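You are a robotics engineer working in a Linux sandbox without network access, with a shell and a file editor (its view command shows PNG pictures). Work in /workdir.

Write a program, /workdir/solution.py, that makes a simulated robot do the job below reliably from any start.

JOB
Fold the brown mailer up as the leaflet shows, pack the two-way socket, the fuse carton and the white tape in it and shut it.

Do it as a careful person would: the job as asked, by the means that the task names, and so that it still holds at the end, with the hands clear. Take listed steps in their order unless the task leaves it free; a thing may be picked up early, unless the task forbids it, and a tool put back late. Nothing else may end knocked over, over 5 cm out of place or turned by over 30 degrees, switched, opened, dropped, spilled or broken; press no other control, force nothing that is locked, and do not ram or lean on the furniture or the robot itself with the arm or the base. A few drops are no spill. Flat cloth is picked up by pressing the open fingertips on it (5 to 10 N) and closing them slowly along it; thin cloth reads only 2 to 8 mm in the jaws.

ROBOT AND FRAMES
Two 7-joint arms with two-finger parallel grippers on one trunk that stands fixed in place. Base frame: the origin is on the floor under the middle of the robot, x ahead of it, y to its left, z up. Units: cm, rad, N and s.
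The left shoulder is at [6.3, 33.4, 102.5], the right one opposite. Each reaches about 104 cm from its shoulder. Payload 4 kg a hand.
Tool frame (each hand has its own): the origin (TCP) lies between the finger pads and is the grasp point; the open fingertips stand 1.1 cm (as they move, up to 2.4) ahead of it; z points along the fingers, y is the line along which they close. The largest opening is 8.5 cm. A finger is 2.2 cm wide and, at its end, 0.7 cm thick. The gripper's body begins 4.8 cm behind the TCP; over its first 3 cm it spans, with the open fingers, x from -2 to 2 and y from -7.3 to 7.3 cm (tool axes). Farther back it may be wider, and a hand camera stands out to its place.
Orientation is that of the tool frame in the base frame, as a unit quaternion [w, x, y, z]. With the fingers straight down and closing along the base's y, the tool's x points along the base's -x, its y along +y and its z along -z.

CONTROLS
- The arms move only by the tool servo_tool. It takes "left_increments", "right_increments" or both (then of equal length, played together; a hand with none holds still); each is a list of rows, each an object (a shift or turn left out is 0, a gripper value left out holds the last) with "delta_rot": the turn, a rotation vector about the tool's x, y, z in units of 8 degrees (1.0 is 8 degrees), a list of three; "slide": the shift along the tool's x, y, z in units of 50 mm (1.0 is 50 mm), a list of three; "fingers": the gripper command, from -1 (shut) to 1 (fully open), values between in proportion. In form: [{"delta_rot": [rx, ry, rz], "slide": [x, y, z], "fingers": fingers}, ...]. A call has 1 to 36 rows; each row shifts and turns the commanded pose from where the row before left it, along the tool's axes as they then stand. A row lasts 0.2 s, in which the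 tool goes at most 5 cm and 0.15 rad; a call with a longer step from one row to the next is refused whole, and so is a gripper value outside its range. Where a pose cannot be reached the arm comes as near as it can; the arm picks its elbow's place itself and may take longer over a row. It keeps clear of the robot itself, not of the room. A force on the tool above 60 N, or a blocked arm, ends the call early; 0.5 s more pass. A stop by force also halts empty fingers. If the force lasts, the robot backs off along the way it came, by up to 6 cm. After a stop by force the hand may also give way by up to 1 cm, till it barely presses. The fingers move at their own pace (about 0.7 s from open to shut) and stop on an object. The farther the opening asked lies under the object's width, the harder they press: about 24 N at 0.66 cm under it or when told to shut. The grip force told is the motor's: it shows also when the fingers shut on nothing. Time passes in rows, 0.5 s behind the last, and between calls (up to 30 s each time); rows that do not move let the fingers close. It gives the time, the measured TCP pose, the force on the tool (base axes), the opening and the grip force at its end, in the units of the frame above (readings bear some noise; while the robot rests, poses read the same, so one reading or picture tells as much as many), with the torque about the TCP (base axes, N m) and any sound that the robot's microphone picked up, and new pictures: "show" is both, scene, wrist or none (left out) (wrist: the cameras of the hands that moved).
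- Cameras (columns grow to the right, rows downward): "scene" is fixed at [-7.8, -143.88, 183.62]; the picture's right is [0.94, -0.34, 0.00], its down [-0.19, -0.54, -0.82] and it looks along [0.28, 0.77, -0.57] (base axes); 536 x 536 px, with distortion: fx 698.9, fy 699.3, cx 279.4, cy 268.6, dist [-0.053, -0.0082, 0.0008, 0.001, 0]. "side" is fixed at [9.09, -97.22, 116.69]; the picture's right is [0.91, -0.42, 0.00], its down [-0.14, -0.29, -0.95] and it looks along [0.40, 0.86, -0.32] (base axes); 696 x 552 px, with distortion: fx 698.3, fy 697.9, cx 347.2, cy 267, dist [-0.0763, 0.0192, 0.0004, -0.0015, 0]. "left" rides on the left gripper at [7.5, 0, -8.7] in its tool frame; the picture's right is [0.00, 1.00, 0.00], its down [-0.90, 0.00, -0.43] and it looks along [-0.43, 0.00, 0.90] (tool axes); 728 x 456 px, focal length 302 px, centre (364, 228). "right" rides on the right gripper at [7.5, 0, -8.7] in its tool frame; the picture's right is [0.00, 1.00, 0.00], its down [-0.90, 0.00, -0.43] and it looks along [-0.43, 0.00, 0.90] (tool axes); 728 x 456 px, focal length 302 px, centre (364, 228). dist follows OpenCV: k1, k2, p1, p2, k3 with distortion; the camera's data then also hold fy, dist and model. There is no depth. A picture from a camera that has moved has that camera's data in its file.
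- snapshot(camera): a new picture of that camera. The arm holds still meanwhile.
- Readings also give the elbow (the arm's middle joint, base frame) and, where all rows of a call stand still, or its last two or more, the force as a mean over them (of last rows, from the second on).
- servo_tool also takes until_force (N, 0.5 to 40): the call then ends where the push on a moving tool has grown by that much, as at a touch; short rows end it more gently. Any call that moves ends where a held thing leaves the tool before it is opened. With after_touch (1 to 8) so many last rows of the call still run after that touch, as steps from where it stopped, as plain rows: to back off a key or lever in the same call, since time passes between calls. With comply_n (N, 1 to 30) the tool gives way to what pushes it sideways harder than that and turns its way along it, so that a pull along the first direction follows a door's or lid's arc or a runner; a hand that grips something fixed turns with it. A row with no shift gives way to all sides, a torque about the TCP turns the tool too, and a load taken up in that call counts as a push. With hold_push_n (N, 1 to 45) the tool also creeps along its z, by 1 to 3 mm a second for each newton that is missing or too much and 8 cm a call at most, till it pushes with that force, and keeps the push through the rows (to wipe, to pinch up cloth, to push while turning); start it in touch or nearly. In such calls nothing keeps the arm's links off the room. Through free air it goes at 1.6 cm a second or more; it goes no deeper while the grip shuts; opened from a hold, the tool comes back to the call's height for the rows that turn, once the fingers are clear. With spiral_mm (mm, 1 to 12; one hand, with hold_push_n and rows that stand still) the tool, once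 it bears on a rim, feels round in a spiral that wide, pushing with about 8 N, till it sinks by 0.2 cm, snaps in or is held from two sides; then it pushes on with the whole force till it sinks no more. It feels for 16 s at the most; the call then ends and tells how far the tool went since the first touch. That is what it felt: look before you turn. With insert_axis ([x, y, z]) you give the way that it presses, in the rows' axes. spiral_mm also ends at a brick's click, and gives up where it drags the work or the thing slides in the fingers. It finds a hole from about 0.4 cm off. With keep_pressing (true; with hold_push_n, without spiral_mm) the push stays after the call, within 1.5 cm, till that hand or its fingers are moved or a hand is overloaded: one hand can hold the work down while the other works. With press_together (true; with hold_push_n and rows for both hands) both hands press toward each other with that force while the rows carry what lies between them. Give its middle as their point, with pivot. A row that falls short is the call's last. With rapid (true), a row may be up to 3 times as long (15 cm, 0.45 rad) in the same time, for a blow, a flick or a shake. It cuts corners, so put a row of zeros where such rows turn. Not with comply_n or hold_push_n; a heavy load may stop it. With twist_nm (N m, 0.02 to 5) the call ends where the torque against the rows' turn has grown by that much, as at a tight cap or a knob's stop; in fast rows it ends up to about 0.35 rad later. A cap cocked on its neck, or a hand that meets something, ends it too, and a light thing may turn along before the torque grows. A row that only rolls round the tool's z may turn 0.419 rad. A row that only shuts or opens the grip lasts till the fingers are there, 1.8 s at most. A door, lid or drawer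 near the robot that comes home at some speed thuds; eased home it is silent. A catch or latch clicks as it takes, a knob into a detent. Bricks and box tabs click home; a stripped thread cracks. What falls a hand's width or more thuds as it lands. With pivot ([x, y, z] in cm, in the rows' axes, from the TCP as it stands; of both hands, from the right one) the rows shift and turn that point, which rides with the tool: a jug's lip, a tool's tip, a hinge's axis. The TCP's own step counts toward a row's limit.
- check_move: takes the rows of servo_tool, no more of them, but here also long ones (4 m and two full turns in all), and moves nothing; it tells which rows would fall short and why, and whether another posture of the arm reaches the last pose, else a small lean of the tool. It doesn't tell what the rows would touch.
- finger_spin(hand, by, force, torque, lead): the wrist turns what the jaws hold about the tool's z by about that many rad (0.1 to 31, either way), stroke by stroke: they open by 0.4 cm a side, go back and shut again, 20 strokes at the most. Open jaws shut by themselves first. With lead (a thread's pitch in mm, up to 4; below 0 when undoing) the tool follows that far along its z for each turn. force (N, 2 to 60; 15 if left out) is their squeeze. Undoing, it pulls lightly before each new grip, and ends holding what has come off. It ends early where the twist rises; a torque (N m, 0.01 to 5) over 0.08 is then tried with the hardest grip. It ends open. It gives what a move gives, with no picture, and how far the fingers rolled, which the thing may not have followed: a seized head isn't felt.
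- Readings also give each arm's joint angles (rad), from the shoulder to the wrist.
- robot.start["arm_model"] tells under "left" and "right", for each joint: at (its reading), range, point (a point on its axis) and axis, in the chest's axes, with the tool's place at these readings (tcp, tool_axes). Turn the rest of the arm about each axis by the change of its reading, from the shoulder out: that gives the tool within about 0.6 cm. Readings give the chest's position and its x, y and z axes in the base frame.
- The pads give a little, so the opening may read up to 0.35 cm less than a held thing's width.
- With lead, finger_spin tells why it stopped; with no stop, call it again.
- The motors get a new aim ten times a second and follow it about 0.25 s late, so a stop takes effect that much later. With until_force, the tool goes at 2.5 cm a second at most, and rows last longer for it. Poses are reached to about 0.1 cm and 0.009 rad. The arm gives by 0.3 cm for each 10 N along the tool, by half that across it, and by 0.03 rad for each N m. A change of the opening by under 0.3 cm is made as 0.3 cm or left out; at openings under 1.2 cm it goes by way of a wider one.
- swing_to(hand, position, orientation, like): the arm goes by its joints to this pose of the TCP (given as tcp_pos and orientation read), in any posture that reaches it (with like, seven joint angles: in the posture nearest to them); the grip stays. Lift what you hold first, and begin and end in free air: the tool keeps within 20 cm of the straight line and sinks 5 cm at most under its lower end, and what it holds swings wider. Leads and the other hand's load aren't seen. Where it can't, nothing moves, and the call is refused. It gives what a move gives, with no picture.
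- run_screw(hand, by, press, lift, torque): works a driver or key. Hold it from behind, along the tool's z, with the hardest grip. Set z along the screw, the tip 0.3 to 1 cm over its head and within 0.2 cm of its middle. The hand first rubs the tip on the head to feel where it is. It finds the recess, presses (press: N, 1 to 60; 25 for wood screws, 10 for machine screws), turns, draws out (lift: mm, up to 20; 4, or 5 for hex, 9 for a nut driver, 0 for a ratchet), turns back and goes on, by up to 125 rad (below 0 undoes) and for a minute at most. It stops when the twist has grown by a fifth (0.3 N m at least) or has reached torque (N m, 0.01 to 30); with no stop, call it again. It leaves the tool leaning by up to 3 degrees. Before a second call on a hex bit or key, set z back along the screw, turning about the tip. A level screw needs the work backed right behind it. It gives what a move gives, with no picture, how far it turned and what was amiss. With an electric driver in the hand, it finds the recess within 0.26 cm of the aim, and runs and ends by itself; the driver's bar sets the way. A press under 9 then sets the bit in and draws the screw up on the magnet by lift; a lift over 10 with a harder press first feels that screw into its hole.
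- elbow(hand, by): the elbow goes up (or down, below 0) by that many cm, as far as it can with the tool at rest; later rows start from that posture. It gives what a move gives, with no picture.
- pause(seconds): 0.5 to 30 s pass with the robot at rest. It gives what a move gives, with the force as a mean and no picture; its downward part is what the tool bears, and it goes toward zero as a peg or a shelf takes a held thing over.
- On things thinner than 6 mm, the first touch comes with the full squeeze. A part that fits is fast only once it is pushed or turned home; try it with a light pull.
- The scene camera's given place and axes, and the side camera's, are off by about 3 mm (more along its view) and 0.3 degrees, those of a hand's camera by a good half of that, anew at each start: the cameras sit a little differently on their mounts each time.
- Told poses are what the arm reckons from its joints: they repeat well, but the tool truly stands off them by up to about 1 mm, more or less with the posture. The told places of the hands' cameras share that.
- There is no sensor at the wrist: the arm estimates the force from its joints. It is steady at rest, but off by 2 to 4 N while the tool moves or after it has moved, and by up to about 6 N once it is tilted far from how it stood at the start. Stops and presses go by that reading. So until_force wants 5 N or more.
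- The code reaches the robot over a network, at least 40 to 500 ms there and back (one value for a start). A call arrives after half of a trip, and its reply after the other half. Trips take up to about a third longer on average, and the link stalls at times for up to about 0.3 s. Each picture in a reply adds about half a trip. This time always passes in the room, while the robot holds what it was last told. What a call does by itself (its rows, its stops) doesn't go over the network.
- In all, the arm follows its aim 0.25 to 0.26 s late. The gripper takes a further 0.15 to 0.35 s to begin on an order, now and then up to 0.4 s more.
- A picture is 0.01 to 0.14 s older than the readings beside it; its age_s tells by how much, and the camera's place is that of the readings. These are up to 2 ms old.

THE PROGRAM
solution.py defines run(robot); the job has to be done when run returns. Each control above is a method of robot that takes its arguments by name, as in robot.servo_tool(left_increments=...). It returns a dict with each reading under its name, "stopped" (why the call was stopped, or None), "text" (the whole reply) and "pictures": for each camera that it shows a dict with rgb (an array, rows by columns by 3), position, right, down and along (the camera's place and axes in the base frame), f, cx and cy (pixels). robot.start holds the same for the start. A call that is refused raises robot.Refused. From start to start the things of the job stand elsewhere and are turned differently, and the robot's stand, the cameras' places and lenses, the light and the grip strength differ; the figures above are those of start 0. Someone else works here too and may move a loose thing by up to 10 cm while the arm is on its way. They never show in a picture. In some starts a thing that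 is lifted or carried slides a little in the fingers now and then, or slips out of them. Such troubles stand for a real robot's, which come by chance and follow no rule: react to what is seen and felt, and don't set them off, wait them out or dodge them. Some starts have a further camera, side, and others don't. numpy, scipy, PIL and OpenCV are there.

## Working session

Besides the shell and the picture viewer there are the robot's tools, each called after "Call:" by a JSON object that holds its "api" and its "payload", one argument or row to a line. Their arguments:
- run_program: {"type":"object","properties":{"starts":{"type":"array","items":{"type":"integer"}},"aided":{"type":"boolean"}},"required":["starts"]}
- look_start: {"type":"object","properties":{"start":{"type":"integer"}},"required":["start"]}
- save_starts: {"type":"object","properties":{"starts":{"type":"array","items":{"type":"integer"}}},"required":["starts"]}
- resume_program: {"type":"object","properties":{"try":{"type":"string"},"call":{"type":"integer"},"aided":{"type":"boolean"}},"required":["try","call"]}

Start 0 reads:
t: 0.0
left_tcp_pos: [37.43, 3.64, 102.6]
left_orientation: [0.0, 0.001, 1.0, 0.0]
left_force: [0.0, 0.0, 0.0]
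left_torque: [0.0, 0.0, 0.0]
left_width: 8.53
left_grip_force: 0.2
left_joint angles: [0.667, 0.316, -0.112, 1.548, 0.035, 1.279, 2.36]
left_elbow: [16.49, 25.39, 142.5]
right_tcp_pos: [54.31, -52.09, 95.77]
right_orientation: [0.0, -0.001, 1.0, 0.0]
right_force: [0.0, 0.0, 0.0]
right_torque: [0.0, 0.0, 0.0]
right_width: 8.53
right_grip_force: 0.1
right_joint angles: [0.024, 0.63, 0.709, 1.389, -0.412, 1.272, -2.431]
right_elbow: [31.1, -33.01, 136.2]
chest position: [-0.01, 0.02, 102.48]
chest axes: [[1.0, 0.0004, 0.0], [-0.0004, 1.0, 0.0], [0.0, 0.0, 1.0]]
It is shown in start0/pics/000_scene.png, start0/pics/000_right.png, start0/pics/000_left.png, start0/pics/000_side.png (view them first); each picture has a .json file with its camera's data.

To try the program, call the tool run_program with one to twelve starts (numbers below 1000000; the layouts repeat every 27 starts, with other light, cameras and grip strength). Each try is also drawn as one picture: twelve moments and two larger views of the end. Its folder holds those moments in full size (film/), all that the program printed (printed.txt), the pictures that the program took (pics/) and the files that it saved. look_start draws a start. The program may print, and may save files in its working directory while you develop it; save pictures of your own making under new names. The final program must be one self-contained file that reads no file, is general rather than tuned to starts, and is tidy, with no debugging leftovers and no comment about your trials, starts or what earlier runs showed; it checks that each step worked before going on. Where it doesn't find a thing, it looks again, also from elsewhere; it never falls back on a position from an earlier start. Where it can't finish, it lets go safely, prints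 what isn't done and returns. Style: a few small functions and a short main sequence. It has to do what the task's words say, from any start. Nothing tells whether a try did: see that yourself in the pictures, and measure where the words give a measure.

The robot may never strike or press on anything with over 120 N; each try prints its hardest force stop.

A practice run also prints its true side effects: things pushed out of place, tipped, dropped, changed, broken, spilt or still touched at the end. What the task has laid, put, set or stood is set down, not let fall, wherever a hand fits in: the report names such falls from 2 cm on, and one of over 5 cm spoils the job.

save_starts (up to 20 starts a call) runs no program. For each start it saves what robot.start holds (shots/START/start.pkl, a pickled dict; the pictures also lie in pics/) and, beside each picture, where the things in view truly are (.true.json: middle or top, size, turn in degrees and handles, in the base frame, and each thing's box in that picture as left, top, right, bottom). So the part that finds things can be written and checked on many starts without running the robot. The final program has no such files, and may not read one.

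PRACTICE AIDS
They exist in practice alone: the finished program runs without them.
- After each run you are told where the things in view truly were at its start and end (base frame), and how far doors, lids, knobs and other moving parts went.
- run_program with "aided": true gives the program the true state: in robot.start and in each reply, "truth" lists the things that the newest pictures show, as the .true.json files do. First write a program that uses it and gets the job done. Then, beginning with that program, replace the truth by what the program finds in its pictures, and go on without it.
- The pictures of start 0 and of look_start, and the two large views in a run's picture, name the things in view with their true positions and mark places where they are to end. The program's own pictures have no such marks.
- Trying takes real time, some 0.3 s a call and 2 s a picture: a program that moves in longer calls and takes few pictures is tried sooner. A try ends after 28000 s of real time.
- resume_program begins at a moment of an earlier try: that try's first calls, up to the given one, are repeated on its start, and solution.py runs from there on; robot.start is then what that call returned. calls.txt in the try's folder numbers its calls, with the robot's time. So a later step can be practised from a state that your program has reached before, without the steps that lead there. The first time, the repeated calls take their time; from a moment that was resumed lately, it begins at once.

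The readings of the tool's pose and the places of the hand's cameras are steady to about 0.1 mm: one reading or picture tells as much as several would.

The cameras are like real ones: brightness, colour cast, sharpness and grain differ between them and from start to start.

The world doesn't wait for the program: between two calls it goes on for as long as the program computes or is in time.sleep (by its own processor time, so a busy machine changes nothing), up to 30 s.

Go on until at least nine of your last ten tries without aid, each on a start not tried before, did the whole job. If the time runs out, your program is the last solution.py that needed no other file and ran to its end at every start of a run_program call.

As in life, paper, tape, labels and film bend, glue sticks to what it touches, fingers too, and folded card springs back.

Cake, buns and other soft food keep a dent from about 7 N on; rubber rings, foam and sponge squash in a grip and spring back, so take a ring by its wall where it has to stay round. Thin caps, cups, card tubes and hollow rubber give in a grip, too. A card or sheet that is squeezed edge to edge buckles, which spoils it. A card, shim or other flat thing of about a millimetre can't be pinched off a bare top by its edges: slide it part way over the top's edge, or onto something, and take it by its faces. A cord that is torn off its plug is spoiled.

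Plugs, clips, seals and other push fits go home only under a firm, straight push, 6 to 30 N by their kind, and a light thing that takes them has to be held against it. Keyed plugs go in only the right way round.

```bash
cd /workdir; ls -laR . | head -50; for f in start0/pics/*.json; do echo $f; cat $f; echo; done; nproc; free -g; python3 -c "import cv2, scipy, numpy; print(cv2.__version__, scipy.__version__, numpy.__version__)"
```

```text
.:
total 16
drwxr-xr-x  4 agent agent 4096 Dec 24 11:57 .
drwxr-xr-x 22 root  root  4096 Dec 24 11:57 ..
drwxr-xr-x  2 agent agent 4096 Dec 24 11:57 pics
drwxr-xr-x  3 agent agent 4096 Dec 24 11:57 start0

./pics:
total 8
drwxr-xr-x 2 agent agent 4096 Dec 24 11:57 .
drwxr-xr-x 4 agent agent 4096 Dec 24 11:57 ..

./start0:
total 12
drwxr-xr-x 3 agent agent 4096 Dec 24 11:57 .
drwxr-xr-x 4 agent agent 4096 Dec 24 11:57 ..
drwxr-xr-x 2 agent agent 4096 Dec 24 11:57 pics

./start0/pics:
total 1984
drwxr-xr-x 2 agent agent   4096 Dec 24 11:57 .
drwxr-xr-x 3 agent agent   4096 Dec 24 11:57 ..
-rw-r--r-- 1 agent agent    194 Jan  1  1970 000_left.json
-rw-r--r-- 1 agent agent 505831 Jan  1  1970 000_left.png
-rw-r--r-- 1 agent agent    195 Jan  1  1970 000_right.json
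-rw-r--r-- 1 agent agent 504448 Jan  1  1970 000_right.png
-rw-r--r-- 1 agent agent    271 Jan  1  1970 000_scene.json
-rw-r--r-- 1 agent agent 470069 Jan  1  1970 000_scene.png
-rw-r--r-- 1 agent agent    274 Jan  1  1970 000_side.json
-rw-r--r-- 1 agent agent 518095 Jan  1  1970 000_side.png
start0/pics/000_left.json
{"position": [29.86, 3.64, 111.49], "right": [0.0017, 1.0, -0.0019], "down": [0.9022, -0.0007, 0.4312], "along": [0.4312, -0.0025, -0.9022], "f": 302.5, "cx": 364.0, "cy": 228.0, "age_s": 0.033}
start0/pics/000_right.json
{"position": [46.74, -52.18, 104.5], "right": [-0.0009, 1.0, -0.0013], "down": [0.9024, 0.0014, 0.4308], "along": [0.4308, -0.0008, -0.9024], "f": 302.5, "cx": 364.0, "cy": 228.0, "age_s": 0.022}
start0/pics/000_scene.json
{"position": [-7.8, -143.88, 183.62], "right": [0.94, -0.3413, 0.0], "down": [-0.1943, -0.535, -0.8222], "along": [0.2806, 0.7728, -0.5692], "f": 698.9, "cx": 279.4, "cy": 268.6, "fy": 699.3, "dist": [-0.053, -0.0082, 0.0008, 0.001, 0], "model": "radial", "age_s": 0.036}
start0/pics/000_side.json
{"position": [9.09, -97.22, 116.69], "right": [0.9071, -0.4209, 0.0], "down": [-0.1366, -0.2944, -0.9459], "along": [0.3982, 0.858, -0.3245], "f": 698.3, "cx": 347.2, "cy": 267.0, "fy": 697.9, "dist": [-0.0763, 0.0192, 0.0004, -0.0015, 0], "model": "radial", "age_s": 0.023}
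2
               total        used        free      shared  buff/cache   available
Mem:               3           0           3           0           0           3
Swap:              0           0           0
4.12.0 1.16.1 2.3.5
```

View /workdir/start0/pics/000_scene.png

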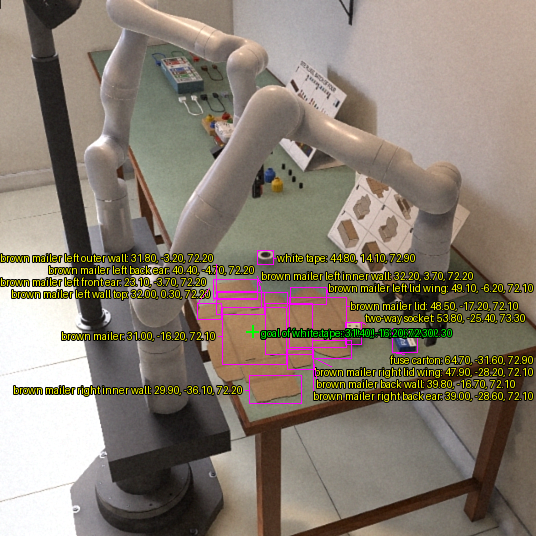

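View /workdir/start0/pics/000_right.png

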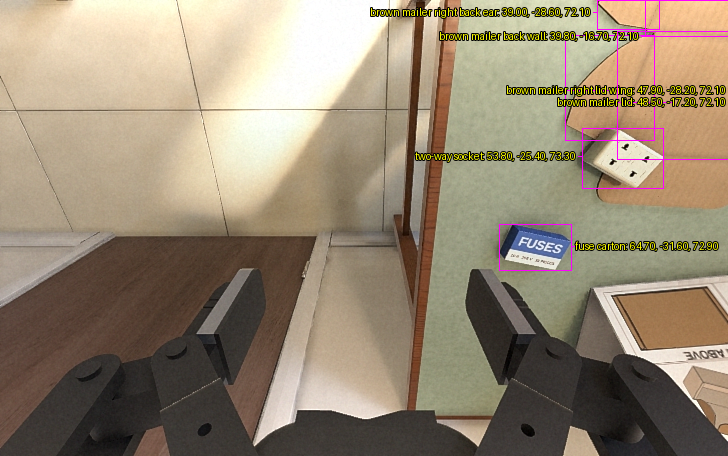

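View /workdir/start0/pics/000_left.png

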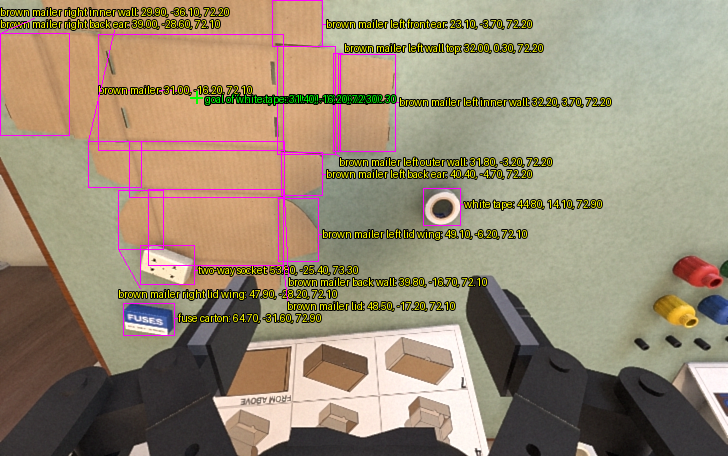

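View /workdir/start0/pics/000_side.png

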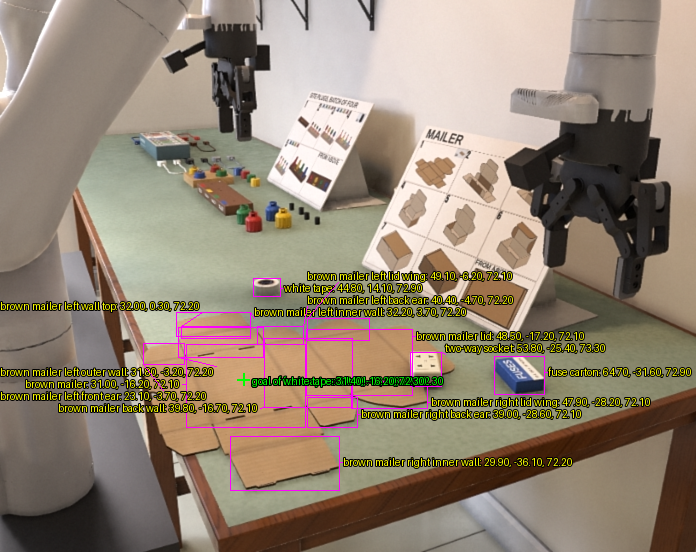

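Call:
{"api": "save_starts", "payload": {
  "starts": [0,1,2,3,4,5,6,7,8,9,10,11,12,13,14,15,16,17,18,19]
}}

```text
shots/0: start.pkl, pics/000_scene.true.json, pics/000_right.true.json, pics/000_left.true.json, pics/000_side.true.json
shots/1: start.pkl, pics/000_scene.true.json, pics/000_right.true.json, pics/000_left.true.json, pics/000_side.true.json
shots/2: start.pkl, pics/000_scene.true.json, pics/000_right.true.json, pics/000_left.true.json, pics/000_side.true.json
shots/3: start.pkl, pics/000_scene.true.json, pics/000_right.true.json, pics/000_left.true.json, pics/000_side.true.json
shots/4: start.pkl, pics/000_scene.true.json, pics/000_right.true.json, pics/000_left.true.json, pics/000_side.true.json
shots/5: start.pkl, pics/000_scene.true.json, pics/000_right.true.json, pics/000_left.true.json, pics/000_side.true.json
shots/6: start.pkl, pics/000_scene.true.json, pics/000_right.true.json, pics/000_left.true.json, pics/000_side.true.json
shots/7: start.pkl, pics/000_scene.true.json, pics/000_right.true.json, pics/000_left.true.json, pics/000_side.true.json
shots/8: start.pkl, pics/000_scene.true.json, pics/000_right.true.json, pics/000_left.true.json, pics/000_side.true.json
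shots/9: start.pkl, pics/000_scene.true.json, pics/000_right.true.json, pics/000_left.true.json, pics/000_side.true.json
shots/10: start.pkl, pics/000_scene.true.json, pics/000_right.true.json, pics/000_left.true.json, pics/000_side.true.json
shots/11: start.pkl, pics/000_scene.true.json, pics/000_right.true.json, pics/000_left.true.json, pics/000_side.true.json
shots/12: start.pkl, pics/000_scene.true.json, pics/000_right.true.json, pics/000_left.true.json, pics/000_side.true.json
shots/13: start.pkl, pics/000_scene.true.json, pics/000_right.true.json, pics/000_left.true.json, pics/000_side.true.json
shots/14: start.pkl, pics/000_scene.true.json, pics/000_right.true.json, pics/000_left.true.json, pics/000_side.true.json
shots/15: start.pkl, pics/000_scene.true.json, pics/000_right.true.json, pics/000_left.true.json, pics/000_side.true.json
shots/16: start.pkl, pics/000_scene.true.json, pics/000_right.true.json, pics/000_left.true.json, pics/000_side.true.json
shots/17: start.pkl, pics/000_scene.true.json, pics/000_right.true.json, pics/000_left.true.json, pics/000_side.true.json
shots/18: start.pkl, pics/000_scene.true.json, pics/000_right.true.json, pics/000_left.true.json, pics/000_side.true.json
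shots/19: start.pkl, pics/000_scene.true.json, pics/000_right.true.json, pics/000_left.true.json, pics/000_side.true.json
```

```bash
cd /workdir; ls -la shots/0 shots/0/pics; for f in shots/0/pics/*.true.json; do echo $f; cat $f; echo; done; python3 -c "
import pickle
d=pickle.load(open('shots/0/start.pkl','rb'))
for k,v in d.items():
    if k!='pictures': print(k,':',v)
print(d['pictures'].keys())
"
```

```text
shots/0:
total 3932
drwxr-xr-x  3 agent agent    4096 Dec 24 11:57 .
drwxr-xr-x 22 agent agent    4096 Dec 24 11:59 ..
drwxr-xr-x  2 agent agent    4096 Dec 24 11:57 pics
-rw-r--r--  1 agent agent 4011484 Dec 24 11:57 start.pkl

shots/0/pics:
total 2000
drwxr-xr-x 2 agent agent   4096 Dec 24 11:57 .
drwxr-xr-x 3 agent agent   4096 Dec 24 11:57 ..
-rw-r--r-- 1 agent agent    194 Jan  1  1970 000_left.json
-rw-r--r-- 1 agent agent 495777 Jan  1  1970 000_left.png
-rw-r--r-- 1 agent agent   3333 Jan  1  1970 000_left.true.json
-rw-r--r-- 1 agent agent    195 Jan  1  1970 000_right.json
-rw-r--r-- 1 agent agent 521845 Jan  1  1970 000_right.png
-rw-r--r-- 1 agent agent   3077 Jan  1  1970 000_right.true.json
-rw-r--r-- 1 agent agent    271 Jan  1  1970 000_scene.json
-rw-r--r-- 1 agent agent 472763 Jan  1  1970 000_scene.png
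-rw-r--r-- 1 agent agent   3346 Jan  1  1970 000_scene.true.json
-rw-r--r-- 1 agent agent    274 Jan  1  1970 000_side.json
-rw-r--r-- 1 agent agent 507098 Jan  1  1970 000_side.png
-rw-r--r-- 1 agent agent   3346 Jan  1  1970 000_side.true.json
shots/0/pics/000_left.true.json
{"time_s": 0.0, "things": [{"name": "brown mailer", "centre": [31.0, -16.2, 72.1], "size": [19.6, 11.3, 0.3], "yaw": -93.0, "tilt": 0, "foot_top_z": [72.0, 72.3], "box": [98, 34, 283, 150]}, {"name": "two-way socket", "centre": [53.8, -25.4, 73.3], "size": [6.2, 3.7, 2.1], "yaw": -116.0, "tilt": 0, "foot_top_z": [72.3, 74.4], "box": [140, 245, 194, 284]}, {"name": "brown mailer inside", "top": [31.4, -16.2, 72.3], "size": [15.2, 8.6], "yaw": -93.0}, {"name": "fuse carton", "centre": [64.7, -31.6, 72.9], "size": [6.6, 4.0, 1.8], "yaw": 77.0, "tilt": 0, "foot_top_z": [72.0, 73.8], "box": [123, 303, 174, 335]}, {"name": "white tape", "centre": [44.8, 14.1, 72.9], "size": [4.7, 4.5, 1.8], "yaw": -154.0, "tilt": 0, "foot_top_z": [72.0, 73.8], "box": [423, 188, 460, 225]}, {"name": "brown mailer left inner wall", "centre": [32.2, 3.7, 72.2], "handles": [[32.3, 6.0, 72.2]], "moves": "turns", "axis": [1.0, -0.06, 0.0], "pivot": [32.0, 0.6, 72.2], "now": -0.0, "shut_open": [90.0, 0.0], "box": [338, 54, 395, 151]}, {"name": "brown mailer left wall top", "centre": [32.0, 0.3, 72.2], "moves": "turns", "axis": [1.0, -0.06, 0.0], "pivot": [32.0, -0.1, 72.2], "now": -0.0, "shut_open": [90.0, 0.0], "box": [333, 53, 340, 151]}, {"name": "brown mailer left back ear", "centre": [40.4, -4.7, 72.2], "handles": [[40.1, -2.7, 72.2]], "moves": "turns", "axis": [1.0, -0.06, 0.0], "pivot": [40.4, -7.2, 72.2], "now": 0.0, "shut_open": [90.0, 0.0], "box": [281, 152, 322, 195]}, {"name": "brown mailer left outer wall", "centre":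 [31.8, -3.2, 72.2], "moves": "turns", "axis": [1.0, -0.06, 0.0], "pivot": [31.6, -6.4, 72.2], "now": -0.0, "shut_open": [90.0, 0.0], "box": [277, 46, 335, 154]}, {"name": "brown mailer left lid wing", "centre": [49.1, -6.2, 72.1], "handles": [[50.4, -4.0, 72.1]], "moves": "turns", "axis": [1.0, -0.06, 0.0], "pivot": [48.8, -8.5, 72.1], "now": 0.0, "shut_open": [90.0, 0.0], "box": [278, 198, 318, 261]}, {"name": "brown mailer right lid wing", "centre": [47.9, -28.2, 72.1], "handles": [[48.9, -30.5, 72.1]], "moves": "turns", "axis": [-1.0, 0.06, 0.0], "pivot": [47.8, -25.8, 72.1], "now": 0.0, "shut_open": [90.0, 0.0], "box": [118, 190, 163, 249]}, {"name": "brown mailer left front ear", "centre": [23.1, -3.7, 72.2], "handles": [[23.6, -1.8, 72.2]], "moves": "turns", "axis": [1.0, -0.06, 0.0], "pivot": [22.7, -6.2, 72.2], "now": -0.0, "shut_open": [90.0, 0.0], "box": [272, 0, 322, 46]}, {"name": "brown mailer back wall", "centre": [39.8, -16.7, 72.1], "moves": "turns", "axis": [-0.06, -1.0, 0.0], "pivot": [36.7, -16.5, 72.1], "now": -0.0, "shut_open": [90.0, 0.0], "box": [129, 141, 284, 197]}, {"name": "brown mailer right back ear", "centre": [39.0, -28.6, 72.1], "handles": [[38.5, -30.6, 72.2]], "moves": "turns", "axis": [-1.0, 0.06, 0.0], "pivot": [39.4, -26.2, 72.1], "now": 0.0, "shut_open": [90.0, 0.0], "box": [88, 141, 141, 187]}, {"name": "brown mailer right inner wall", "centre": [29.9, -36.1, 72.2], "handles": [[29.8, -38.4, 72.2]], "moves": "turns", "axis": [-1.0, 0.06, 0.0], "pivot": [30.1, -33.0, 72.2], "now": -0.0, "shut_open": [90.0, 0.0], "box": [0, 33, 69, 135]}, {"name": "brown mailer lid", "centre": [48.5, -17.2, 72.1], "moves": "turns", "axis": [-0.06, -1.0, 0.0], "pivot": [43.0, -16.9, 72.1], "now": -0.0, "shut_open": [90.0, 0.0], "box": [148, 189, 283,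 265]}]}
shots/0/pics/000_right.true.json
{"time_s": 0.0, "things": [{"name": "brown mailer", "centre": [31.0, -16.2, 72.1], "size": [19.6, 11.3, 0.3], "yaw": -93.0, "tilt": 0, "foot_top_z": [72.0, 72.3]}, {"name": "two-way socket", "centre": [53.8, -25.4, 73.3], "size": [6.2, 3.7, 2.1], "yaw": -116.0, "tilt": 0, "foot_top_z": [72.3, 74.4], "box": [582, 128, 663, 188]}, {"name": "brown mailer inside", "top": [31.4, -16.2, 72.3], "size": [15.2, 8.6], "yaw": -93.0}, {"name": "fuse carton", "centre": [64.7, -31.6, 72.9], "size": [6.6, 4.0, 1.8], "yaw": 77.0, "tilt": 0, "foot_top_z": [72.0, 73.8], "box": [499, 224, 571, 270]}, {"name": "white tape", "centre": [44.8, 14.1, 72.9], "size": [4.7, 4.5, 1.8], "yaw": -154.0, "tilt": 0, "foot_top_z": [72.0, 73.8]}, {"name": "brown mailer left inner wall", "centre": [32.2, 3.7, 72.2], "handles": [[32.3, 6.0, 72.2]], "moves": "turns", "axis": [1.0, -0.06, 0.0], "pivot": [32.0, 0.6, 72.2], "now": -0.0, "shut_open": [90.0, 0.0]}, {"name": "brown mailer left wall top", "centre": [32.0, 0.3, 72.2], "moves": "turns", "axis": [1.0, -0.06, 0.0], "pivot": [32.0, -0.1, 72.2], "now": -0.0, "shut_open": [90.0, 0.0]}, {"name": "brown mailer left back ear", "centre": [40.4, -4.7, 72.2], "handles": [[40.1, -2.7, 72.2]], "moves": "turns", "axis": [1.0, -0.06, 0.0], "pivot": [40.4, -7.2, 72.2], "now": 0.0, "shut_open": [90.0, 0.0]}, {"name": "brown mailer left outer wall", "centre": [31.8, -3.2, 72.2], "moves": "turns", "axis": [1.0, -0.06, 0.0], "pivot": [31.6, -6.4, 72.2], "now": -0.0, "shut_open": [90.0, 0.0]}, {"name": "brown mailer left lid wing", "centre": [49.1, -6.2, 72.1], "handles": [[50.4, -4.0, 72.1]], "moves": "turns", "axis": [1.0, -0.06, 0.0], "pivot": [48.8, -8.5, 72.1], "now": 0.0, "shut_open": [90.0, 0.0]}, {"name": "brown mailer right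 lid wing", "centre": [47.9, -28.2, 72.1], "handles": [[48.9, -30.5, 72.1]], "moves": "turns", "axis": [-1.0, 0.06, 0.0], "pivot": [47.8, -25.8, 72.1], "now": 0.0, "shut_open": [90.0, 0.0], "box": [565, 35, 654, 140]}, {"name": "brown mailer left front ear", "centre": [23.1, -3.7, 72.2], "handles": [[23.6, -1.8, 72.2]], "moves": "turns", "axis": [1.0, -0.06, 0.0], "pivot": [22.7, -6.2, 72.2], "now": -0.0, "shut_open": [90.0, 0.0]}, {"name": "brown mailer back wall", "centre": [39.8, -16.7, 72.1], "moves": "turns", "axis": [-0.06, -1.0, 0.0], "pivot": [36.7, -16.5, 72.1], "now": -0.0, "shut_open": [90.0, 0.0], "box": [645, 0, 728, 36]}, {"name": "brown mailer right back ear", "centre": [39.0, -28.6, 72.1], "handles": [[38.5, -30.6, 72.2]], "moves": "turns", "axis": [-1.0, 0.06, 0.0], "pivot": [39.4, -26.2, 72.1], "now": 0.0, "shut_open": [90.0, 0.0], "box": [597, 0, 659, 29]}, {"name": "brown mailer right inner wall", "centre": [29.9, -36.1, 72.2], "handles": [[29.8, -38.4, 72.2]], "moves": "turns", "axis": [-1.0, 0.06, 0.0], "pivot": [30.1, -33.0, 72.2], "now": -0.0, "shut_open": [90.0, 0.0]}, {"name": "brown mailer lid", "centre": [48.5, -17.2, 72.1], "moves": "turns", "axis": [-0.06, -1.0, 0.0], "pivot": [43.0, -16.9, 72.1], "now": -0.0, "shut_open": [90.0, 0.0], "box": [617, 31, 728, 159]}]}
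shots/0/pics/000_scene.true.json
{"time_s": 0.0, "things": [{"name": "brown mailer", "centre": [31.0, -16.2, 72.1], "size": [19.6, 11.3, 0.3], "yaw": -93.0, "tilt": 0, "foot_top_z": [72.0, 72.3], "box": [222, 307, 286, 364]}, {"name": "two-way socket", "centre": [53.8, -25.4, 73.3], "size": [6.2, 3.7, 2.1], "yaw": -116.0, "tilt": 0, "foot_top_z": [72.3, 74.4], "box": [345, 322, 361, 344]}, {"name": "brown mailer inside", "top": [31.4, -16.2, 72.3], "size": [15.2, 8.6], "yaw": -93.0}, {"name": "fuse carton", "centre": [64.7, -31.6, 72.9], "size": [6.6, 4.0, 1.8], "yaw": 77.0, "tilt": 0, "foot_top_z": [72.0, 73.8], "box": [392, 328, 417, 352]}, {"name": "white tape", "centre": [44.8, 14.1, 72.9], "size": [4.7, 4.5, 1.8], "yaw": -154.0, "tilt": 0, "foot_top_z": [72.0, 73.8], "box": [257, 250, 273, 264]}, {"name": "brown mailer left inner wall", "centre": [32.2, 3.7, 72.2], "handles": [[32.3, 6.0, 72.2]], "moves": "turns", "axis": [1.0, -0.06, 0.0], "pivot": [32.0, 0.6, 72.2], "now": -0.0, "shut_open": [90.0, 0.0], "box": [213, 279, 257, 298]}, {"name": "brown mailer left wall top", "centre": [32.0, 0.3, 72.2], "moves": "turns", "axis": [1.0, -0.06, 0.0], "pivot": [32.0, -0.1, 72.2], "now": -0.0, "shut_open": [90.0, 0.0], "box": [217, 291, 257, 299]}, {"name": "brown mailer left back ear", "centre": [40.4, -4.7, 72.2], "handles": [[40.1, -2.7, 72.2]], "moves": "turns", "axis": [1.0, -0.06, 0.0], "pivot": [40.4, -7.2, 72.2], "now": 0.0, "shut_open": [90.0, 0.0], "box": [261, 292, 287, 307]}, {"name": "brown mailer left outer wall", "centre": [31.8, -3.2, 72.2], "moves": "turns", "axis": [1.0, -0.06, 0.0], "pivot": [31.6, -6.4, 72.2], "now": -0.0, "shut_open": [90.0, 0.0], "box": [216, 292, 264, 314]}, {"name": "brown mailer left lid wing", "centre": [49.1, -6.2, 72.1], "handles":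 [[50.4, -4.0, 72.1]], "moves": "turns", "axis": [1.0, -0.06, 0.0], "pivot": [48.8, -8.5, 72.1], "now": 0.0, "shut_open": [90.0, 0.0], "box": [290, 287, 326, 304]}, {"name": "brown mailer right lid wing", "centre": [47.9, -28.2, 72.1], "handles": [[48.9, -30.5, 72.1]], "moves": "turns", "axis": [-1.0, 0.06, 0.0], "pivot": [47.8, -25.8, 72.1], "now": 0.0, "shut_open": [90.0, 0.0], "box": [312, 340, 351, 358]}, {"name": "brown mailer left front ear", "centre": [23.1, -3.7, 72.2], "handles": [[23.6, -1.8, 72.2]], "moves": "turns", "axis": [1.0, -0.06, 0.0], "pivot": [22.7, -6.2, 72.2], "now": -0.0, "shut_open": [90.0, 0.0], "box": [197, 303, 221, 319]}, {"name": "brown mailer back wall", "centre": [39.8, -16.7, 72.1], "moves": "turns", "axis": [-0.06, -1.0, 0.0], "pivot": [36.7, -16.5, 72.1], "now": -0.0, "shut_open": [90.0, 0.0], "box": [265, 303, 312, 354]}, {"name": "brown mailer right back ear", "centre": [39.0, -28.6, 72.1], "handles": [[38.5, -30.6, 72.2]], "moves": "turns", "axis": [-1.0, 0.06, 0.0], "pivot": [39.4, -26.2, 72.1], "now": 0.0, "shut_open": [90.0, 0.0], "box": [287, 349, 313, 369]}, {"name": "brown mailer right inner wall", "centre": [29.9, -36.1, 72.2], "handles": [[29.8, -38.4, 72.2]], "moves": "turns", "axis": [-1.0, 0.06, 0.0], "pivot": [30.1, -33.0, 72.2], "now": -0.0, "shut_open": [90.0, 0.0], "box": [249, 375, 301, 403]}, {"name": "brown mailer lid", "centre": [48.5, -17.2, 72.1], "moves": "turns", "axis": [-0.06, -1.0, 0.0], "pivot": [43.0, -16.9, 72.1], "now": -0.0, "shut_open": [90.0, 0.0], "box": [289, 297, 346, 347]}]}
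shots/0/pics/000_side.true.json
{"time_s": 0.0, "things": [{"name": "brown mailer", "centre": [31.0, -16.2, 72.1], "size": [19.6, 11.3, 0.3], "yaw": -93.0, "tilt": 0, "foot_top_z": [72.0, 72.3], "box": [186, 344, 305, 427]}, {"name": "two-way socket", "centre": [53.8, -25.4, 73.3], "size": [6.2, 3.7, 2.1], "yaw": -116.0, "tilt": 0, "foot_top_z": [72.3, 74.4], "box": [410, 352, 441, 386]}, {"name": "brown mailer inside", "top": [31.4, -16.2, 72.3], "size": [15.2, 8.6], "yaw": -93.0}, {"name": "fuse carton", "centre": [64.7, -31.6, 72.9], "size": [6.6, 4.0, 1.8], "yaw": 77.0, "tilt": 0, "foot_top_z": [72.0, 73.8], "box": [494, 356, 544, 394]}, {"name": "white tape", "centre": [44.8, 14.1, 72.9], "size": [4.7, 4.5, 1.8], "yaw": -154.0, "tilt": 0, "foot_top_z": [72.0, 73.8], "box": [253, 278, 280, 296]}, {"name": "brown mailer left inner wall", "centre": [32.2, 3.7, 72.2], "handles": [[32.3, 6.0, 72.2]], "moves": "turns", "axis": [1.0, -0.06, 0.0], "pivot": [32.0, 0.6, 72.2], "now": -0.0, "shut_open": [90.0, 0.0], "box": [176, 312, 250, 336]}, {"name": "brown mailer left wall top", "centre": [32.0, 0.3, 72.2], "moves": "turns", "axis": [1.0, -0.06, 0.0], "pivot": [32.0, -0.1, 72.2], "now": -0.0, "shut_open": [90.0, 0.0], "box": [181, 326, 250, 338]}, {"name": "brown mailer left back ear", "centre": [40.4, -4.7, 72.2], "handles": [[40.1, -2.7, 72.2]], "moves": "turns", "axis": [1.0, -0.06, 0.0], "pivot": [40.4, -7.2, 72.2], "now": 0.0, "shut_open": [90.0, 0.0], "box": [257, 326, 303, 344]}, {"name": "brown mailer left outer wall", "centre": [31.8, -3.2, 72.2], "moves": "turns", "axis": [1.0, -0.06, 0.0], "pivot": [31.6, -6.4, 72.2], "now": -0.0, "shut_open": [90.0, 0.0], "box": [178, 327, 263, 357]}, {"name": "brown mailer left lid wing", "centre": [49.1, -6.2, 72.1], "handles":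 [[50.4, -4.0, 72.1]], "moves": "turns", "axis": [1.0, -0.06, 0.0], "pivot": [48.8, -8.5, 72.1], "now": 0.0, "shut_open": [90.0, 0.0], "box": [307, 318, 369, 340]}, {"name": "brown mailer right lid wing", "centre": [47.9, -28.2, 72.1], "handles": [[48.9, -30.5, 72.1]], "moves": "turns", "axis": [-1.0, 0.06, 0.0], "pivot": [47.8, -25.8, 72.1], "now": 0.0, "shut_open": [90.0, 0.0], "box": [351, 381, 427, 408]}, {"name": "brown mailer left front ear", "centre": [23.1, -3.7, 72.2], "handles": [[23.6, -1.8, 72.2]], "moves": "turns", "axis": [1.0, -0.06, 0.0], "pivot": [22.7, -6.2, 72.2], "now": -0.0, "shut_open": [90.0, 0.0], "box": [143, 343, 184, 364]}, {"name": "brown mailer back wall", "centre": [39.8, -16.7, 72.1], "moves": "turns", "axis": [-0.06, -1.0, 0.0], "pivot": [36.7, -16.5, 72.1], "now": -0.0, "shut_open": [90.0, 0.0], "box": [264, 338, 352, 407]}, {"name": "brown mailer right back ear", "centre": [39.0, -28.6, 72.1], "handles": [[38.5, -30.6, 72.2]], "moves": "turns", "axis": [-1.0, 0.06, 0.0], "pivot": [39.4, -26.2, 72.1], "now": 0.0, "shut_open": [90.0, 0.0], "box": [307, 397, 357, 427]}, {"name": "brown mailer right inner wall", "centre": [29.9, -36.1, 72.2], "handles": [[29.8, -38.4, 72.2]], "moves": "turns", "axis": [-1.0, 0.06, 0.0], "pivot": [30.1, -33.0, 72.2], "now": -0.0, "shut_open": [90.0, 0.0], "box": [230, 436, 339, 490]}, {"name": "brown mailer lid", "centre": [48.5, -17.2, 72.1], "moves": "turns", "axis": [-0.06, -1.0, 0.0], "pivot": [43.0, -16.9, 72.1], "now": -0.0, "shut_open": [90.0, 0.0], "box": [306, 329, 412, 395]}]}
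stopped : None
text : t: 0.0
left_tcp_pos: [37.43, 3.64, 102.6]
left_orientation: [0.0, 0.001, 1.0, 0.0]
left_force: [0.0, 0.0, 0.0]
left_torque: [0.0, 0.0, 0.0]
left_width: 8.53
left_grip_force: 0.2
left_joint angles: [0.667, 0.316, -0.112, 1.548, 0.035, 1.279, 2.36]
left_elbow: [16.49, 25.39, 142.5]
right_tcp_pos: [54.31, -52.09, 95.77]
right_orientation: [0.0, -0.001, 1.0, 0.0]
right_force: [0.0, 0.0, 0.0]
right_torque: [0.0, 0.0, 0.0]
right_width: 8.53
right_grip_force: 0.1
right_joint angles: [0.024, 0.63, 0.709, 1.389, -0.412, 1.272, -2.431]
right_elbow: [31.1, -33.01, 136.2]
chest position: [-0.01, 0.02, 102.48]
chest axes: [[1.0, 0.0004, 0.0], [-0.0004, 1.0, 0.0], [0.0, 0.0, 1.0]]
t : 0.0
left_tcp_pos : [37.43, 3.64, 102.6]
left_orientation : [0.0, 0.001, 1.0, 0.0]
left_force : [0.0, 0.0, 0.0]
left_torque : [0.0, 0.0, 0.0]
left_width : 8.53
left_grip_force : 0.2
left_joint angles : [0.667, 0.316, -0.112, 1.548, 0.035, 1.279, 2.36]
left_elbow : [16.49, 25.39, 142.5]
right_tcp_pos : [54.31, -52.09, 95.77]
right_orientation : [0.0, -0.001, 1.0, 0.0]
right_force : [0.0, 0.0, 0.0]
right_torque : [0.0, 0.0, 0.0]
right_width : 8.53
right_grip_force : 0.1
right_joint angles : [0.024, 0.63, 0.709, 1.389, -0.412, 1.272, -2.431]
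right_elbow : [31.1, -33.01, 136.2]
chest position : [-0.01, 0.02, 102.48]
chest axes : [[1.0, 0.0004, 0.0], [-0.0004, 1.0, 0.0], [0.0, 0.0, 1.0]]
arm_model : {'left': {'at': [0.66689, 0.31538, -0.1117, 1.54723, 0.03578, 1.28002, 2.35951], 'range': [[-3.05433, 3.05433], [-2.19911, 2.19911], [-3.05433, 3.05433], [0.03491, 2.53073], [-3.05433, 3.05433], [-2.04204, 2.04204], [-3.05433, 3.05433]], 'point': [[6.0, 33.0, -12.84], [6.33, 33.42, 0.0], [11.85, 29.89, 20.0], [16.54, 25.39, 40.02], [30.24, 10.84, 34.09], [37.42, 3.67, 31.06], [37.42, 3.64, 14.31]], 'axis': [[0.0, 0.0, -1.0], [0.6186, 0.7857, 0.0], [0.2437, -0.1919, 0.9507], [0.698, 0.7153, -0.0346], [0.6789, -0.6763, -0.2859], [0.7057, 0.7085, -0.0003], [0.0003, -0.0008, -1.0]], 'slides': [False, False, False, False, False, False, False], 'tcp': [37.42, 3.63, 0.11], 'tool_axes': [[-1.0, 0.0013, -0.0003], [0.0013, 1.0, -0.0008], [0.0003, -0.0008, -1.0]]}, 'right': {'at': [0.02513, 0.62989, 0.7086, 1.38963, -0.41277, 1.27235, -2.43142], 'range': [[-3.05433, 3.05433], [-2.19911, 2.19911], [-3.05433, 3.05433], [0.03491, 2.53073], [-3.05433, 3.05433], [-2.04204, 2.04204], [-3.05433, 3.05433]], 'point': [[6.0, -33.0, -12.84], [6.01, -33.54, 0.0], [18.42, -33.86, 17.0], [31.13, -33.06, 33.75], [46.58, -45.53, 27.37], [54.27, -52.11, 24.26], [54.28, -52.09, 7.51]], 'axis': [[0.0, 0.0, 1.0], [-0.0252, 0.9997, 0.0], [-0.5889, -0.0148, -0.808], [0.5066, 0.7723, -0.3834], [-0.7255, 0.6221, 0.2944], [0.6509, 0.7592, 0.0], [0.0002, -0.0002, 1.0]], 'slides': [False, False, False, False, False, False, False], 'tcp': [54.28, -52.09, -6.69], 'tool_axes': [[-1.0, -0.0013, 0.0002], [-0.0013, 1.0, 0.0002], [-0.0002, 0.0002, -1.0]]}}
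dict_keys(['scene', 'right', 'left', 'side'])
```

Call:
{"api": "save_starts", "payload": {
  "starts": [20,21,22,23,24,25,26]
}}

```text
shots/20: start.pkl, pics/000_scene.true.json, pics/000_right.true.json, pics/000_left.true.json, pics/000_side.true.json
shots/21: start.pkl, pics/000_scene.true.json, pics/000_right.true.json, pics/000_left.true.json, pics/000_side.true.json
shots/22: start.pkl, pics/000_scene.true.json, pics/000_right.true.json, pics/000_left.true.json, pics/000_side.true.json
shots/23: start.pkl, pics/000_scene.true.json, pics/000_right.true.json, pics/000_left.true.json, pics/000_side.true.json
shots/24: start.pkl, pics/000_scene.true.json, pics/000_right.true.json, pics/000_left.true.json, pics/000_side.true.json
shots/25: start.pkl, pics/000_scene.true.json, pics/000_right.true.json, pics/000_left.true.json, pics/000_side.true.json
shots/26: start.pkl, pics/000_scene.true.json, pics/000_right.true.json, pics/000_left.true.json, pics/000_side.true.json
```

```bash
cd /workdir; mkdir -p dev; cat > dev/summ.py <<'E'
import json,glob,pickle,numpy as np
for s in range(27):
    T={}
    for f in glob.glob(f'shots/{s}/pics/*.true.json'):
        for t in json.load(open(f))['things']: T[t['name']]=t
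    d=pickle.load(open(f'shots/{s}/start.pkl','rb'))
    m=T['brown mailer']
    o=[f"{s:2d} M{m['centre']} {m['size'][:2]} y{m['yaw']:.0f}"]
    for n,t in T.items():
        if not n.startswith('brown'): o.append(f"{n[:4]}{t['centre'][:2]} y{t['yaw']:.0f}")
    print(' '.join(o), 'side' in d['pictures'], len(T))
E
python3 dev/summ.py
python3 - <<'E'
import cv2,numpy as np
ims=[cv2.resize(cv2.imread(f'/workdir/shots/{s}/pics/000_scene.png'),(400,400)) for s in range(12)]
cv2.imwrite('/workdir/dev/m.png',np.vstack([np.hstack(ims[i:i+4]) for i in range(0,12,4)]))
E
```

```text
 0 M[31.0, -16.2, 72.1] [19.6, 11.3] y-93 two-[53.8, -25.4] y-116 fuse[64.7, -31.6] y77 whit[44.8, 14.1] y-154 True 16
 1 M[47.3, 12.1, 72.2] [19.6, 11.3] y-94 two-[40.6, -16.3] y0 fuse[57.7, -16.8] y133 whit[58.2, 37.5] y35 True 16
 2 M[42.0, -11.4, 72.1] [19.6, 11.3] y-106 two-[38.9, -41.6] y117 fuse[53.1, -37.4] y-174 whit[59.7, 2.7] y-115 True 16
 3 M[35.0, 2.4, 72.1] [19.6, 11.3] y-129 two-[58.2, -20.3] y62 fuse[49.1, -17.7] y134 whit[54.9, 27.8] y-141 True 16
 4 M[53.9, -11.9, 72.1] [19.6, 11.3] y-102 two-[47.8, -39.9] y170 fuse[62.6, -35.1] y-49 whit[63.3, 23.0] y0 True 16
 5 M[55.4, 5.7, 72.2] [19.6, 11.3] y-87 two-[54.5, -24.9] y-81 fuse[73.1, -14.2] y124 whit[65.1, 42.0] y17 True 16
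 6 M[38.7, -1.6, 72.2] [19.6, 11.3] y-69 two-[34.8, -26.1] y-86 fuse[62.4, -22.6] y-154 whit[51.2, 37.6] y49 True 16
 7 M[59.1, -5.0, 72.2] [19.6, 11.3] y116 two-[70.2, -34.7] y-110 fuse[54.3, -35.9] y37 whit[70.0, 17.0] y97 True 16
 8 M[58.8, -12.2, 72.2] [19.6, 11.3] y-42 two-[47.7, -30.9] y-112 fuse[57.3, -33.6] y-178 whit[61.6, 27.4] y-18 True 16
 9 M[50.7, 4.1, 72.1] [19.6, 11.3] y-56 two-[45.3, -21.3] y-160 fuse[55.9, -26.0] y23 whit[64.0, 32.7] y168 True 16
10 M[38.4, 5.2, 72.2] [19.6, 11.3] y-106 two-[36.6, -24.3] y107 fuse[48.1, -22.6] y-148 whit[47.1, 39.4] y-24 True 16
11 M[43.4, 1.8, 72.1] [19.6, 11.3] y-123 two-[67.4, -12.3] y154 fuse[55.0, -28.8] y82 whit[62.4, 29.0] y21 True 16
12 M[47.9, -9.6, 72.1] [19.6, 11.3] y-123 two-[52.9, -41.3] y98 fuse[42.6, -34.4] y17 whit[45.3, 17.0] y-13 True 16
13 M[53.1, -6.8, 72.2] [19.6, 11.3] y-88 two-[58.7, -30.3] y30 fuse[80.9, -22.7] y-116 whit[66.5, 26.6] y-165 True 16
14 M[47.5, -3.1, 72.1] [19.6, 11.3] y-124 two-[81.5, -23.0] y17 fuse[61.6, -31.7] y96 whit[68.4, 31.7] y-141 True 16
15 M[41.9, 7.4, 72.2] [19.6, 11.3] y-107 two-[50.0, -20.6] y-155 fuse[63.7, -20.3] y155 whit[63.8, 20.4] y-147 True 16
16 M[54.1, 11.3, 72.1] [19.6, 11.3] y-76 two-[74.8, -5.5] y92 fuse[70.4, -25.0] y0 whit[72.6, 24.8] y24 True 16
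17 M[48.2, -1.8, 72.1] [19.6, 11.3] y-118 two-[47.2, -25.2] y45 fuse[55.7, -37.8] y-173 whit[70.2, 15.9] y44 True 16
18 M[38.9, 3.4, 72.1] [19.6, 11.3] y-110 two-[36.8, -29.3] y-37 fuse[59.6, -25.0] y-52 whit[61.7, 23.5] y-32 True 16
19 M[56.3, 16.1, 72.2] [19.6, 11.3] y139 two-[66.2, -10.6] y-123 fuse[67.6, -20.8] y62 whit[77.4, 39.9] y52 True 16
20 M[49.0, 1.6, 72.2] [19.6, 11.3] y-64 two-[75.2, -24.4] y80 fuse[42.1, -22.7] y7 whit[72.5, 25.7] y-62 True 16
21 M[50.9, 10.7, 72.2] [19.6, 11.3] y145 two-[52.8, -27.1] y77 fuse[73.3, -25.3] y-153 whit[68.0, 29.2] y-15 True 16
22 M[43.3, -8.1, 72.1] [19.6, 11.3] y-112 two-[60.6, -19.7] y62 fuse[71.9, -31.6] y-5 whit[61.6, 15.4] y137 True 16
23 M[45.9, 3.8, 72.2] [19.6, 11.3] y-131 two-[48.7, -26.1] y-8 fuse[59.1, -26.4] y39 whit[58.3, 29.2] y149 mail[80.7, 13.5] y-70 True 16
24 M[52.9, -4.5, 72.2] [19.6, 11.3] y-47 two-[69.8, -31.8] y53 fuse[49.4, -30.5] y111 whit[56.7, 24.9] y-97 True 16
25 M[37.2, 3.7, 72.1] [19.6, 11.3] y-62 two-[65.1, -32.5] y41 fuse[62.4, -18.4] y82 whit[58.3, 31.0] y99 True 16
26 M[38.5, -7.9, 72.1] [19.6, 11.3] y-83 two-[51.6, -28.4] y-84 fuse[59.6, -33.5] y129 whit[63.9, 10.7] y-151 True 16
```

View /workdir/dev/m.png

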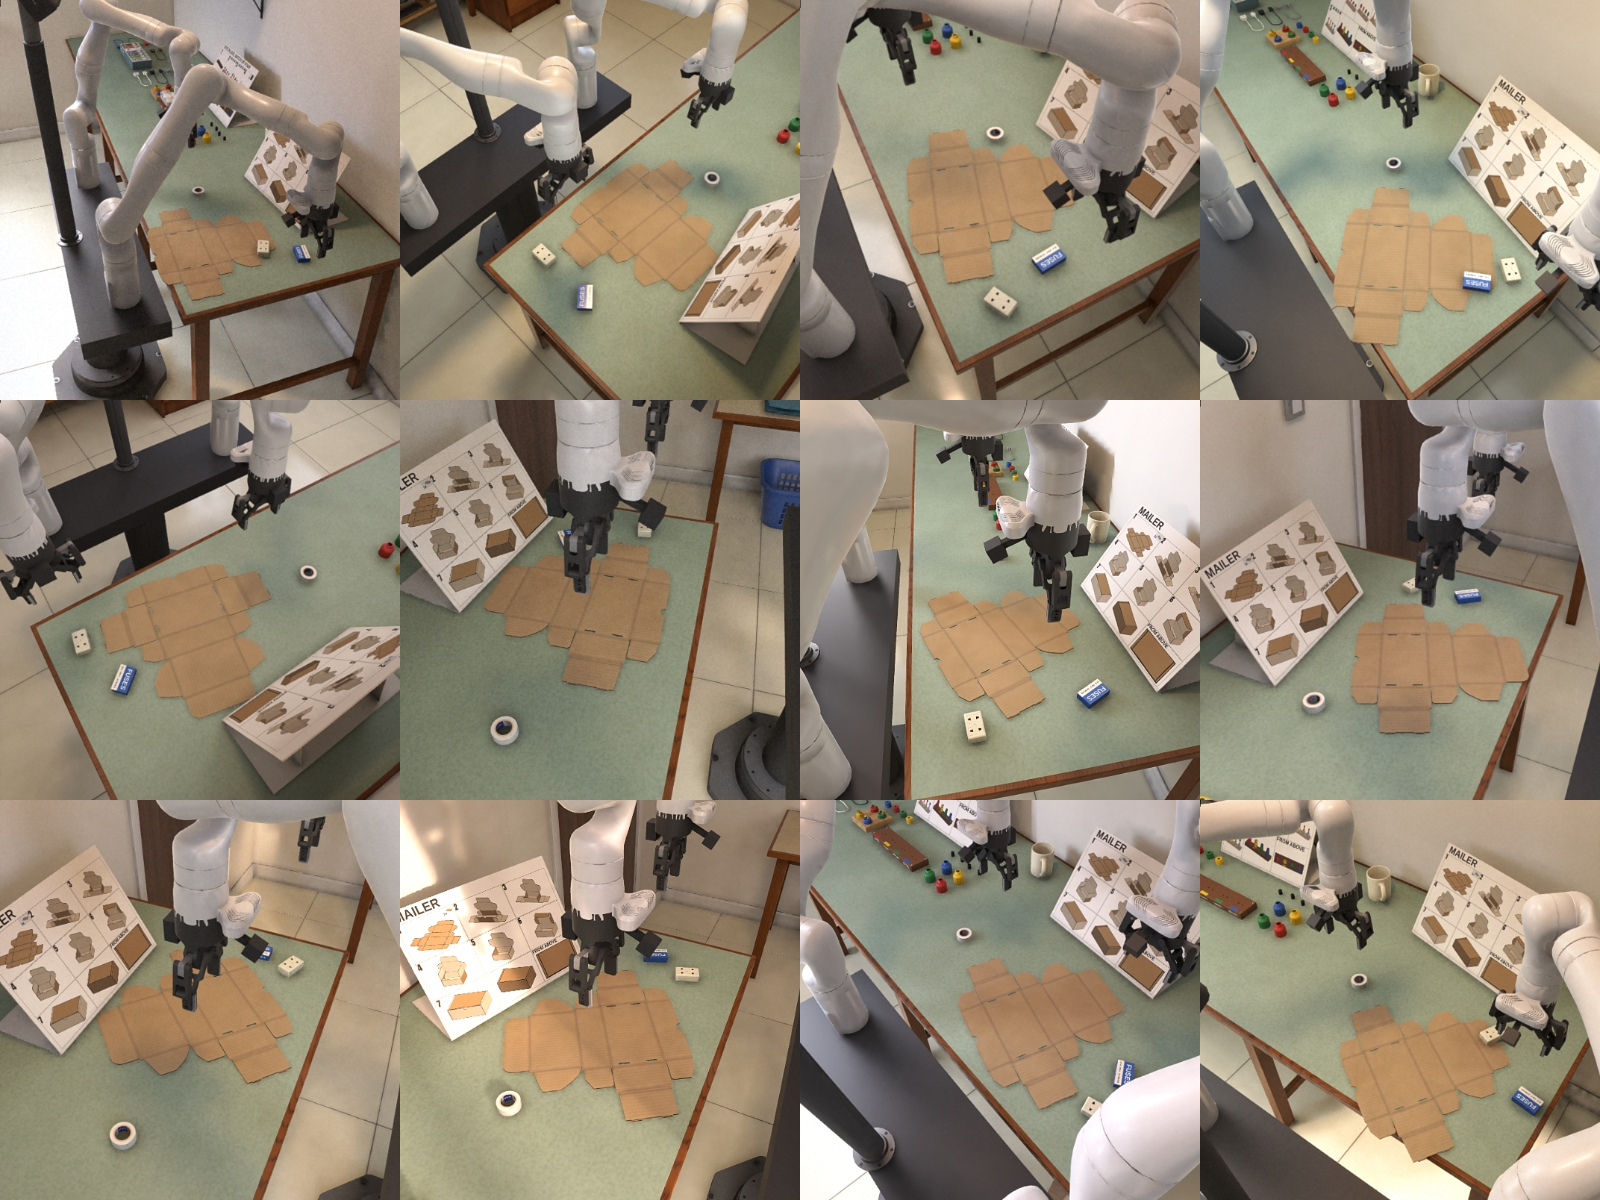

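```bash
cd /workdir; python3 - <<'E'
import cv2,numpy as np
ims=[cv2.resize(cv2.imread(f'/workdir/shots/{s}/pics/000_scene.png'),(380,380)) for s in range(12,27)]
cv2.imwrite('/workdir/dev/m.png',np.vstack([np.hstack(ims[i:i+5]) for i in range(0,15,5)]))
import json,glob
T={}
for f in glob.glob(f'shots/23/pics/*.true.json'):
    for t in json.load(open(f))['things']: T[t['name']]=t
print([t for n,t in T.items() if n.startswith('mail')])
# all parts in mailer frame
import collections
P=collections.defaultdict(list)
for s in range(27):
    T={}
    for f in glob.glob(f'shots/{s}/pics/*.true.json'):
        for t in json.load(open(f))['things']: T[t['name']]=t
    m=T['brown mailer'];c=np.array(m['centre'])
    a=np.array(T['brown mailer left inner wall']['pivot'])-np.array(T['brown mailer right inner wall']['pivot']) if 'brown mailer right inner wall' in T and 'brown mailer left inner wall' in T else None
    y=np.radians(m['yaw'])
    if a is not None: y=np.arctan2(-a[1],-a[0])
    R=np.array([[np.cos(y),np.sin(y),0],[-np.sin(y),np.cos(y),0],[0,0,1]])
    for n,t in T.items():
        if 'pivot' in t:
            P[n].append(np.r_[R@(np.array(t['pivot'])-c),R@(np.array(t['centre'])-c),R@(np.array(t['handles'][0])-c) if 'handles' in t else [0,0,0],R@np.array(t['axis']),t['shut_open']])
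        elif 'top' in t: P[n].append(np.r_[R@(np.array(t['top'])-c),t['size']])
        elif not n.startswith('brown'): P[n].append(t['size'])
np.set_printoptions(precision=2,suppress=True,linewidth=200)
for n,v in P.items(): print(n[-22:],len(v),np.mean(v,0), np.std(v,0).max().round(2))
E
```

```text
[{'name': 'mailer leaflet', 'centre': [80.7, 13.5, 85.3], 'size': [42.0, 19.3, 26.5], 'yaw': -70.0, 'tilt': 0, 'foot_top_z': [72.0, 98.5], 'box': [178, 250, 493, 456]}]
two-way socket 27 [6.2 3.7 2.1] 0.0
brown mailer inside 27 [ 0.01  0.42  0.15 15.2   8.6 ] 0.05
fuse carton 27 [6.6 4.  1.8] 0.0
white tape 27 [4.7 4.5 1.8] 0.0
mailer left inner wall 23 [-16.8    0.04   0.01 -19.91   0.03   0.01 -22.24   0.04   0.01   0.     1.     0.    90.     0.  ] 0.08
n mailer left wall top 25 [-16.14   0.04   0.01 -16.49   0.03   0.01   0.     0.     0.     0.     1.     0.    90.     0.  ] 0.07
n mailer left back ear 24 [ -9.47   8.91   0.01 -11.98   8.69   0.01 -13.92   8.3    0.01   0.     1.     0.    90.     0.  ] 0.07
mailer left outer wall 26 [ -9.82   0.02   0.01 -12.99   0.02   0.01   0.     0.     0.     0.     1.     0.    90.     0.  ] 0.06
n mailer left lid wing 18 [ -8.67  17.32   0.   -11.01  17.51   0.   -13.27  18.64   0.     0.     1.     0.    90.     0.  ] 0.07
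 mailer right lid wing 15 [ 8.72 17.3   0.   11.04 17.48  0.   13.32 18.63  0.01 -0.   -1.    0.   90.    0.  ] 0.07
 mailer left front ear 23 [ -9.48  -8.85   0.01 -12.    -8.64   0.01 -13.95  -8.25   0.01   0.     1.     0.    90.     0.  ] 0.06
brown mailer back wall 21 [ 0.01  5.67 -0.    0.01  8.83 -0.    0.    0.    0.    1.   -0.    0.   90.    0.  ] 0.04
 mailer right back ear 20 [ 9.5   8.88  0.   12.    8.67  0.   13.95  8.28  0.01 -0.   -1.    0.   90.    0.  ] 0.06
ailer right inner wall 21 [16.82  0.02  0.   19.93  0.02  0.   22.25  0.03  0.    0.   -1.    0.   90.    0.  ] 0.05
brown mailer lid 18 [ 0.02 11.97  0.01  0.02 17.47  0.    0.    0.    0.    1.   -0.    0.   90.    0.  ] 0.06
 mailer right wall top 18 [16.14  0.03  0.   16.49  0.02  0.    0.    0.    0.    0.   -1.    0.   90.    0.  ] 0.04
ailer right outer wall 12 [ 9.84  0.01  0.   13.02  0.02  0.    0.    0.    0.    0.   -1.    0.   90.    0.  ] 0.05
mailer right front ear 11 [ 9.48 -8.88  0.   12.01 -8.66  0.   13.95 -8.27  0.    0.   -1.    0.   90.    0.  ] 0.06
rown mailer front wall 10 [ 0.01 -5.63  0.   -0.   -8.77  0.    0.    0.    0.   -1.    0.    0.   90.    0.  ] 0.05
brown mailer tuck flap 11 [ 0.03 22.93 -0.05  0.03 25.75 -0.05  0.03 27.75 -0.05  1.   -0.    0.   90.    0.  ] 0.09
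mailer leaflet 1 [42.  19.3 26.5] 0.0
```

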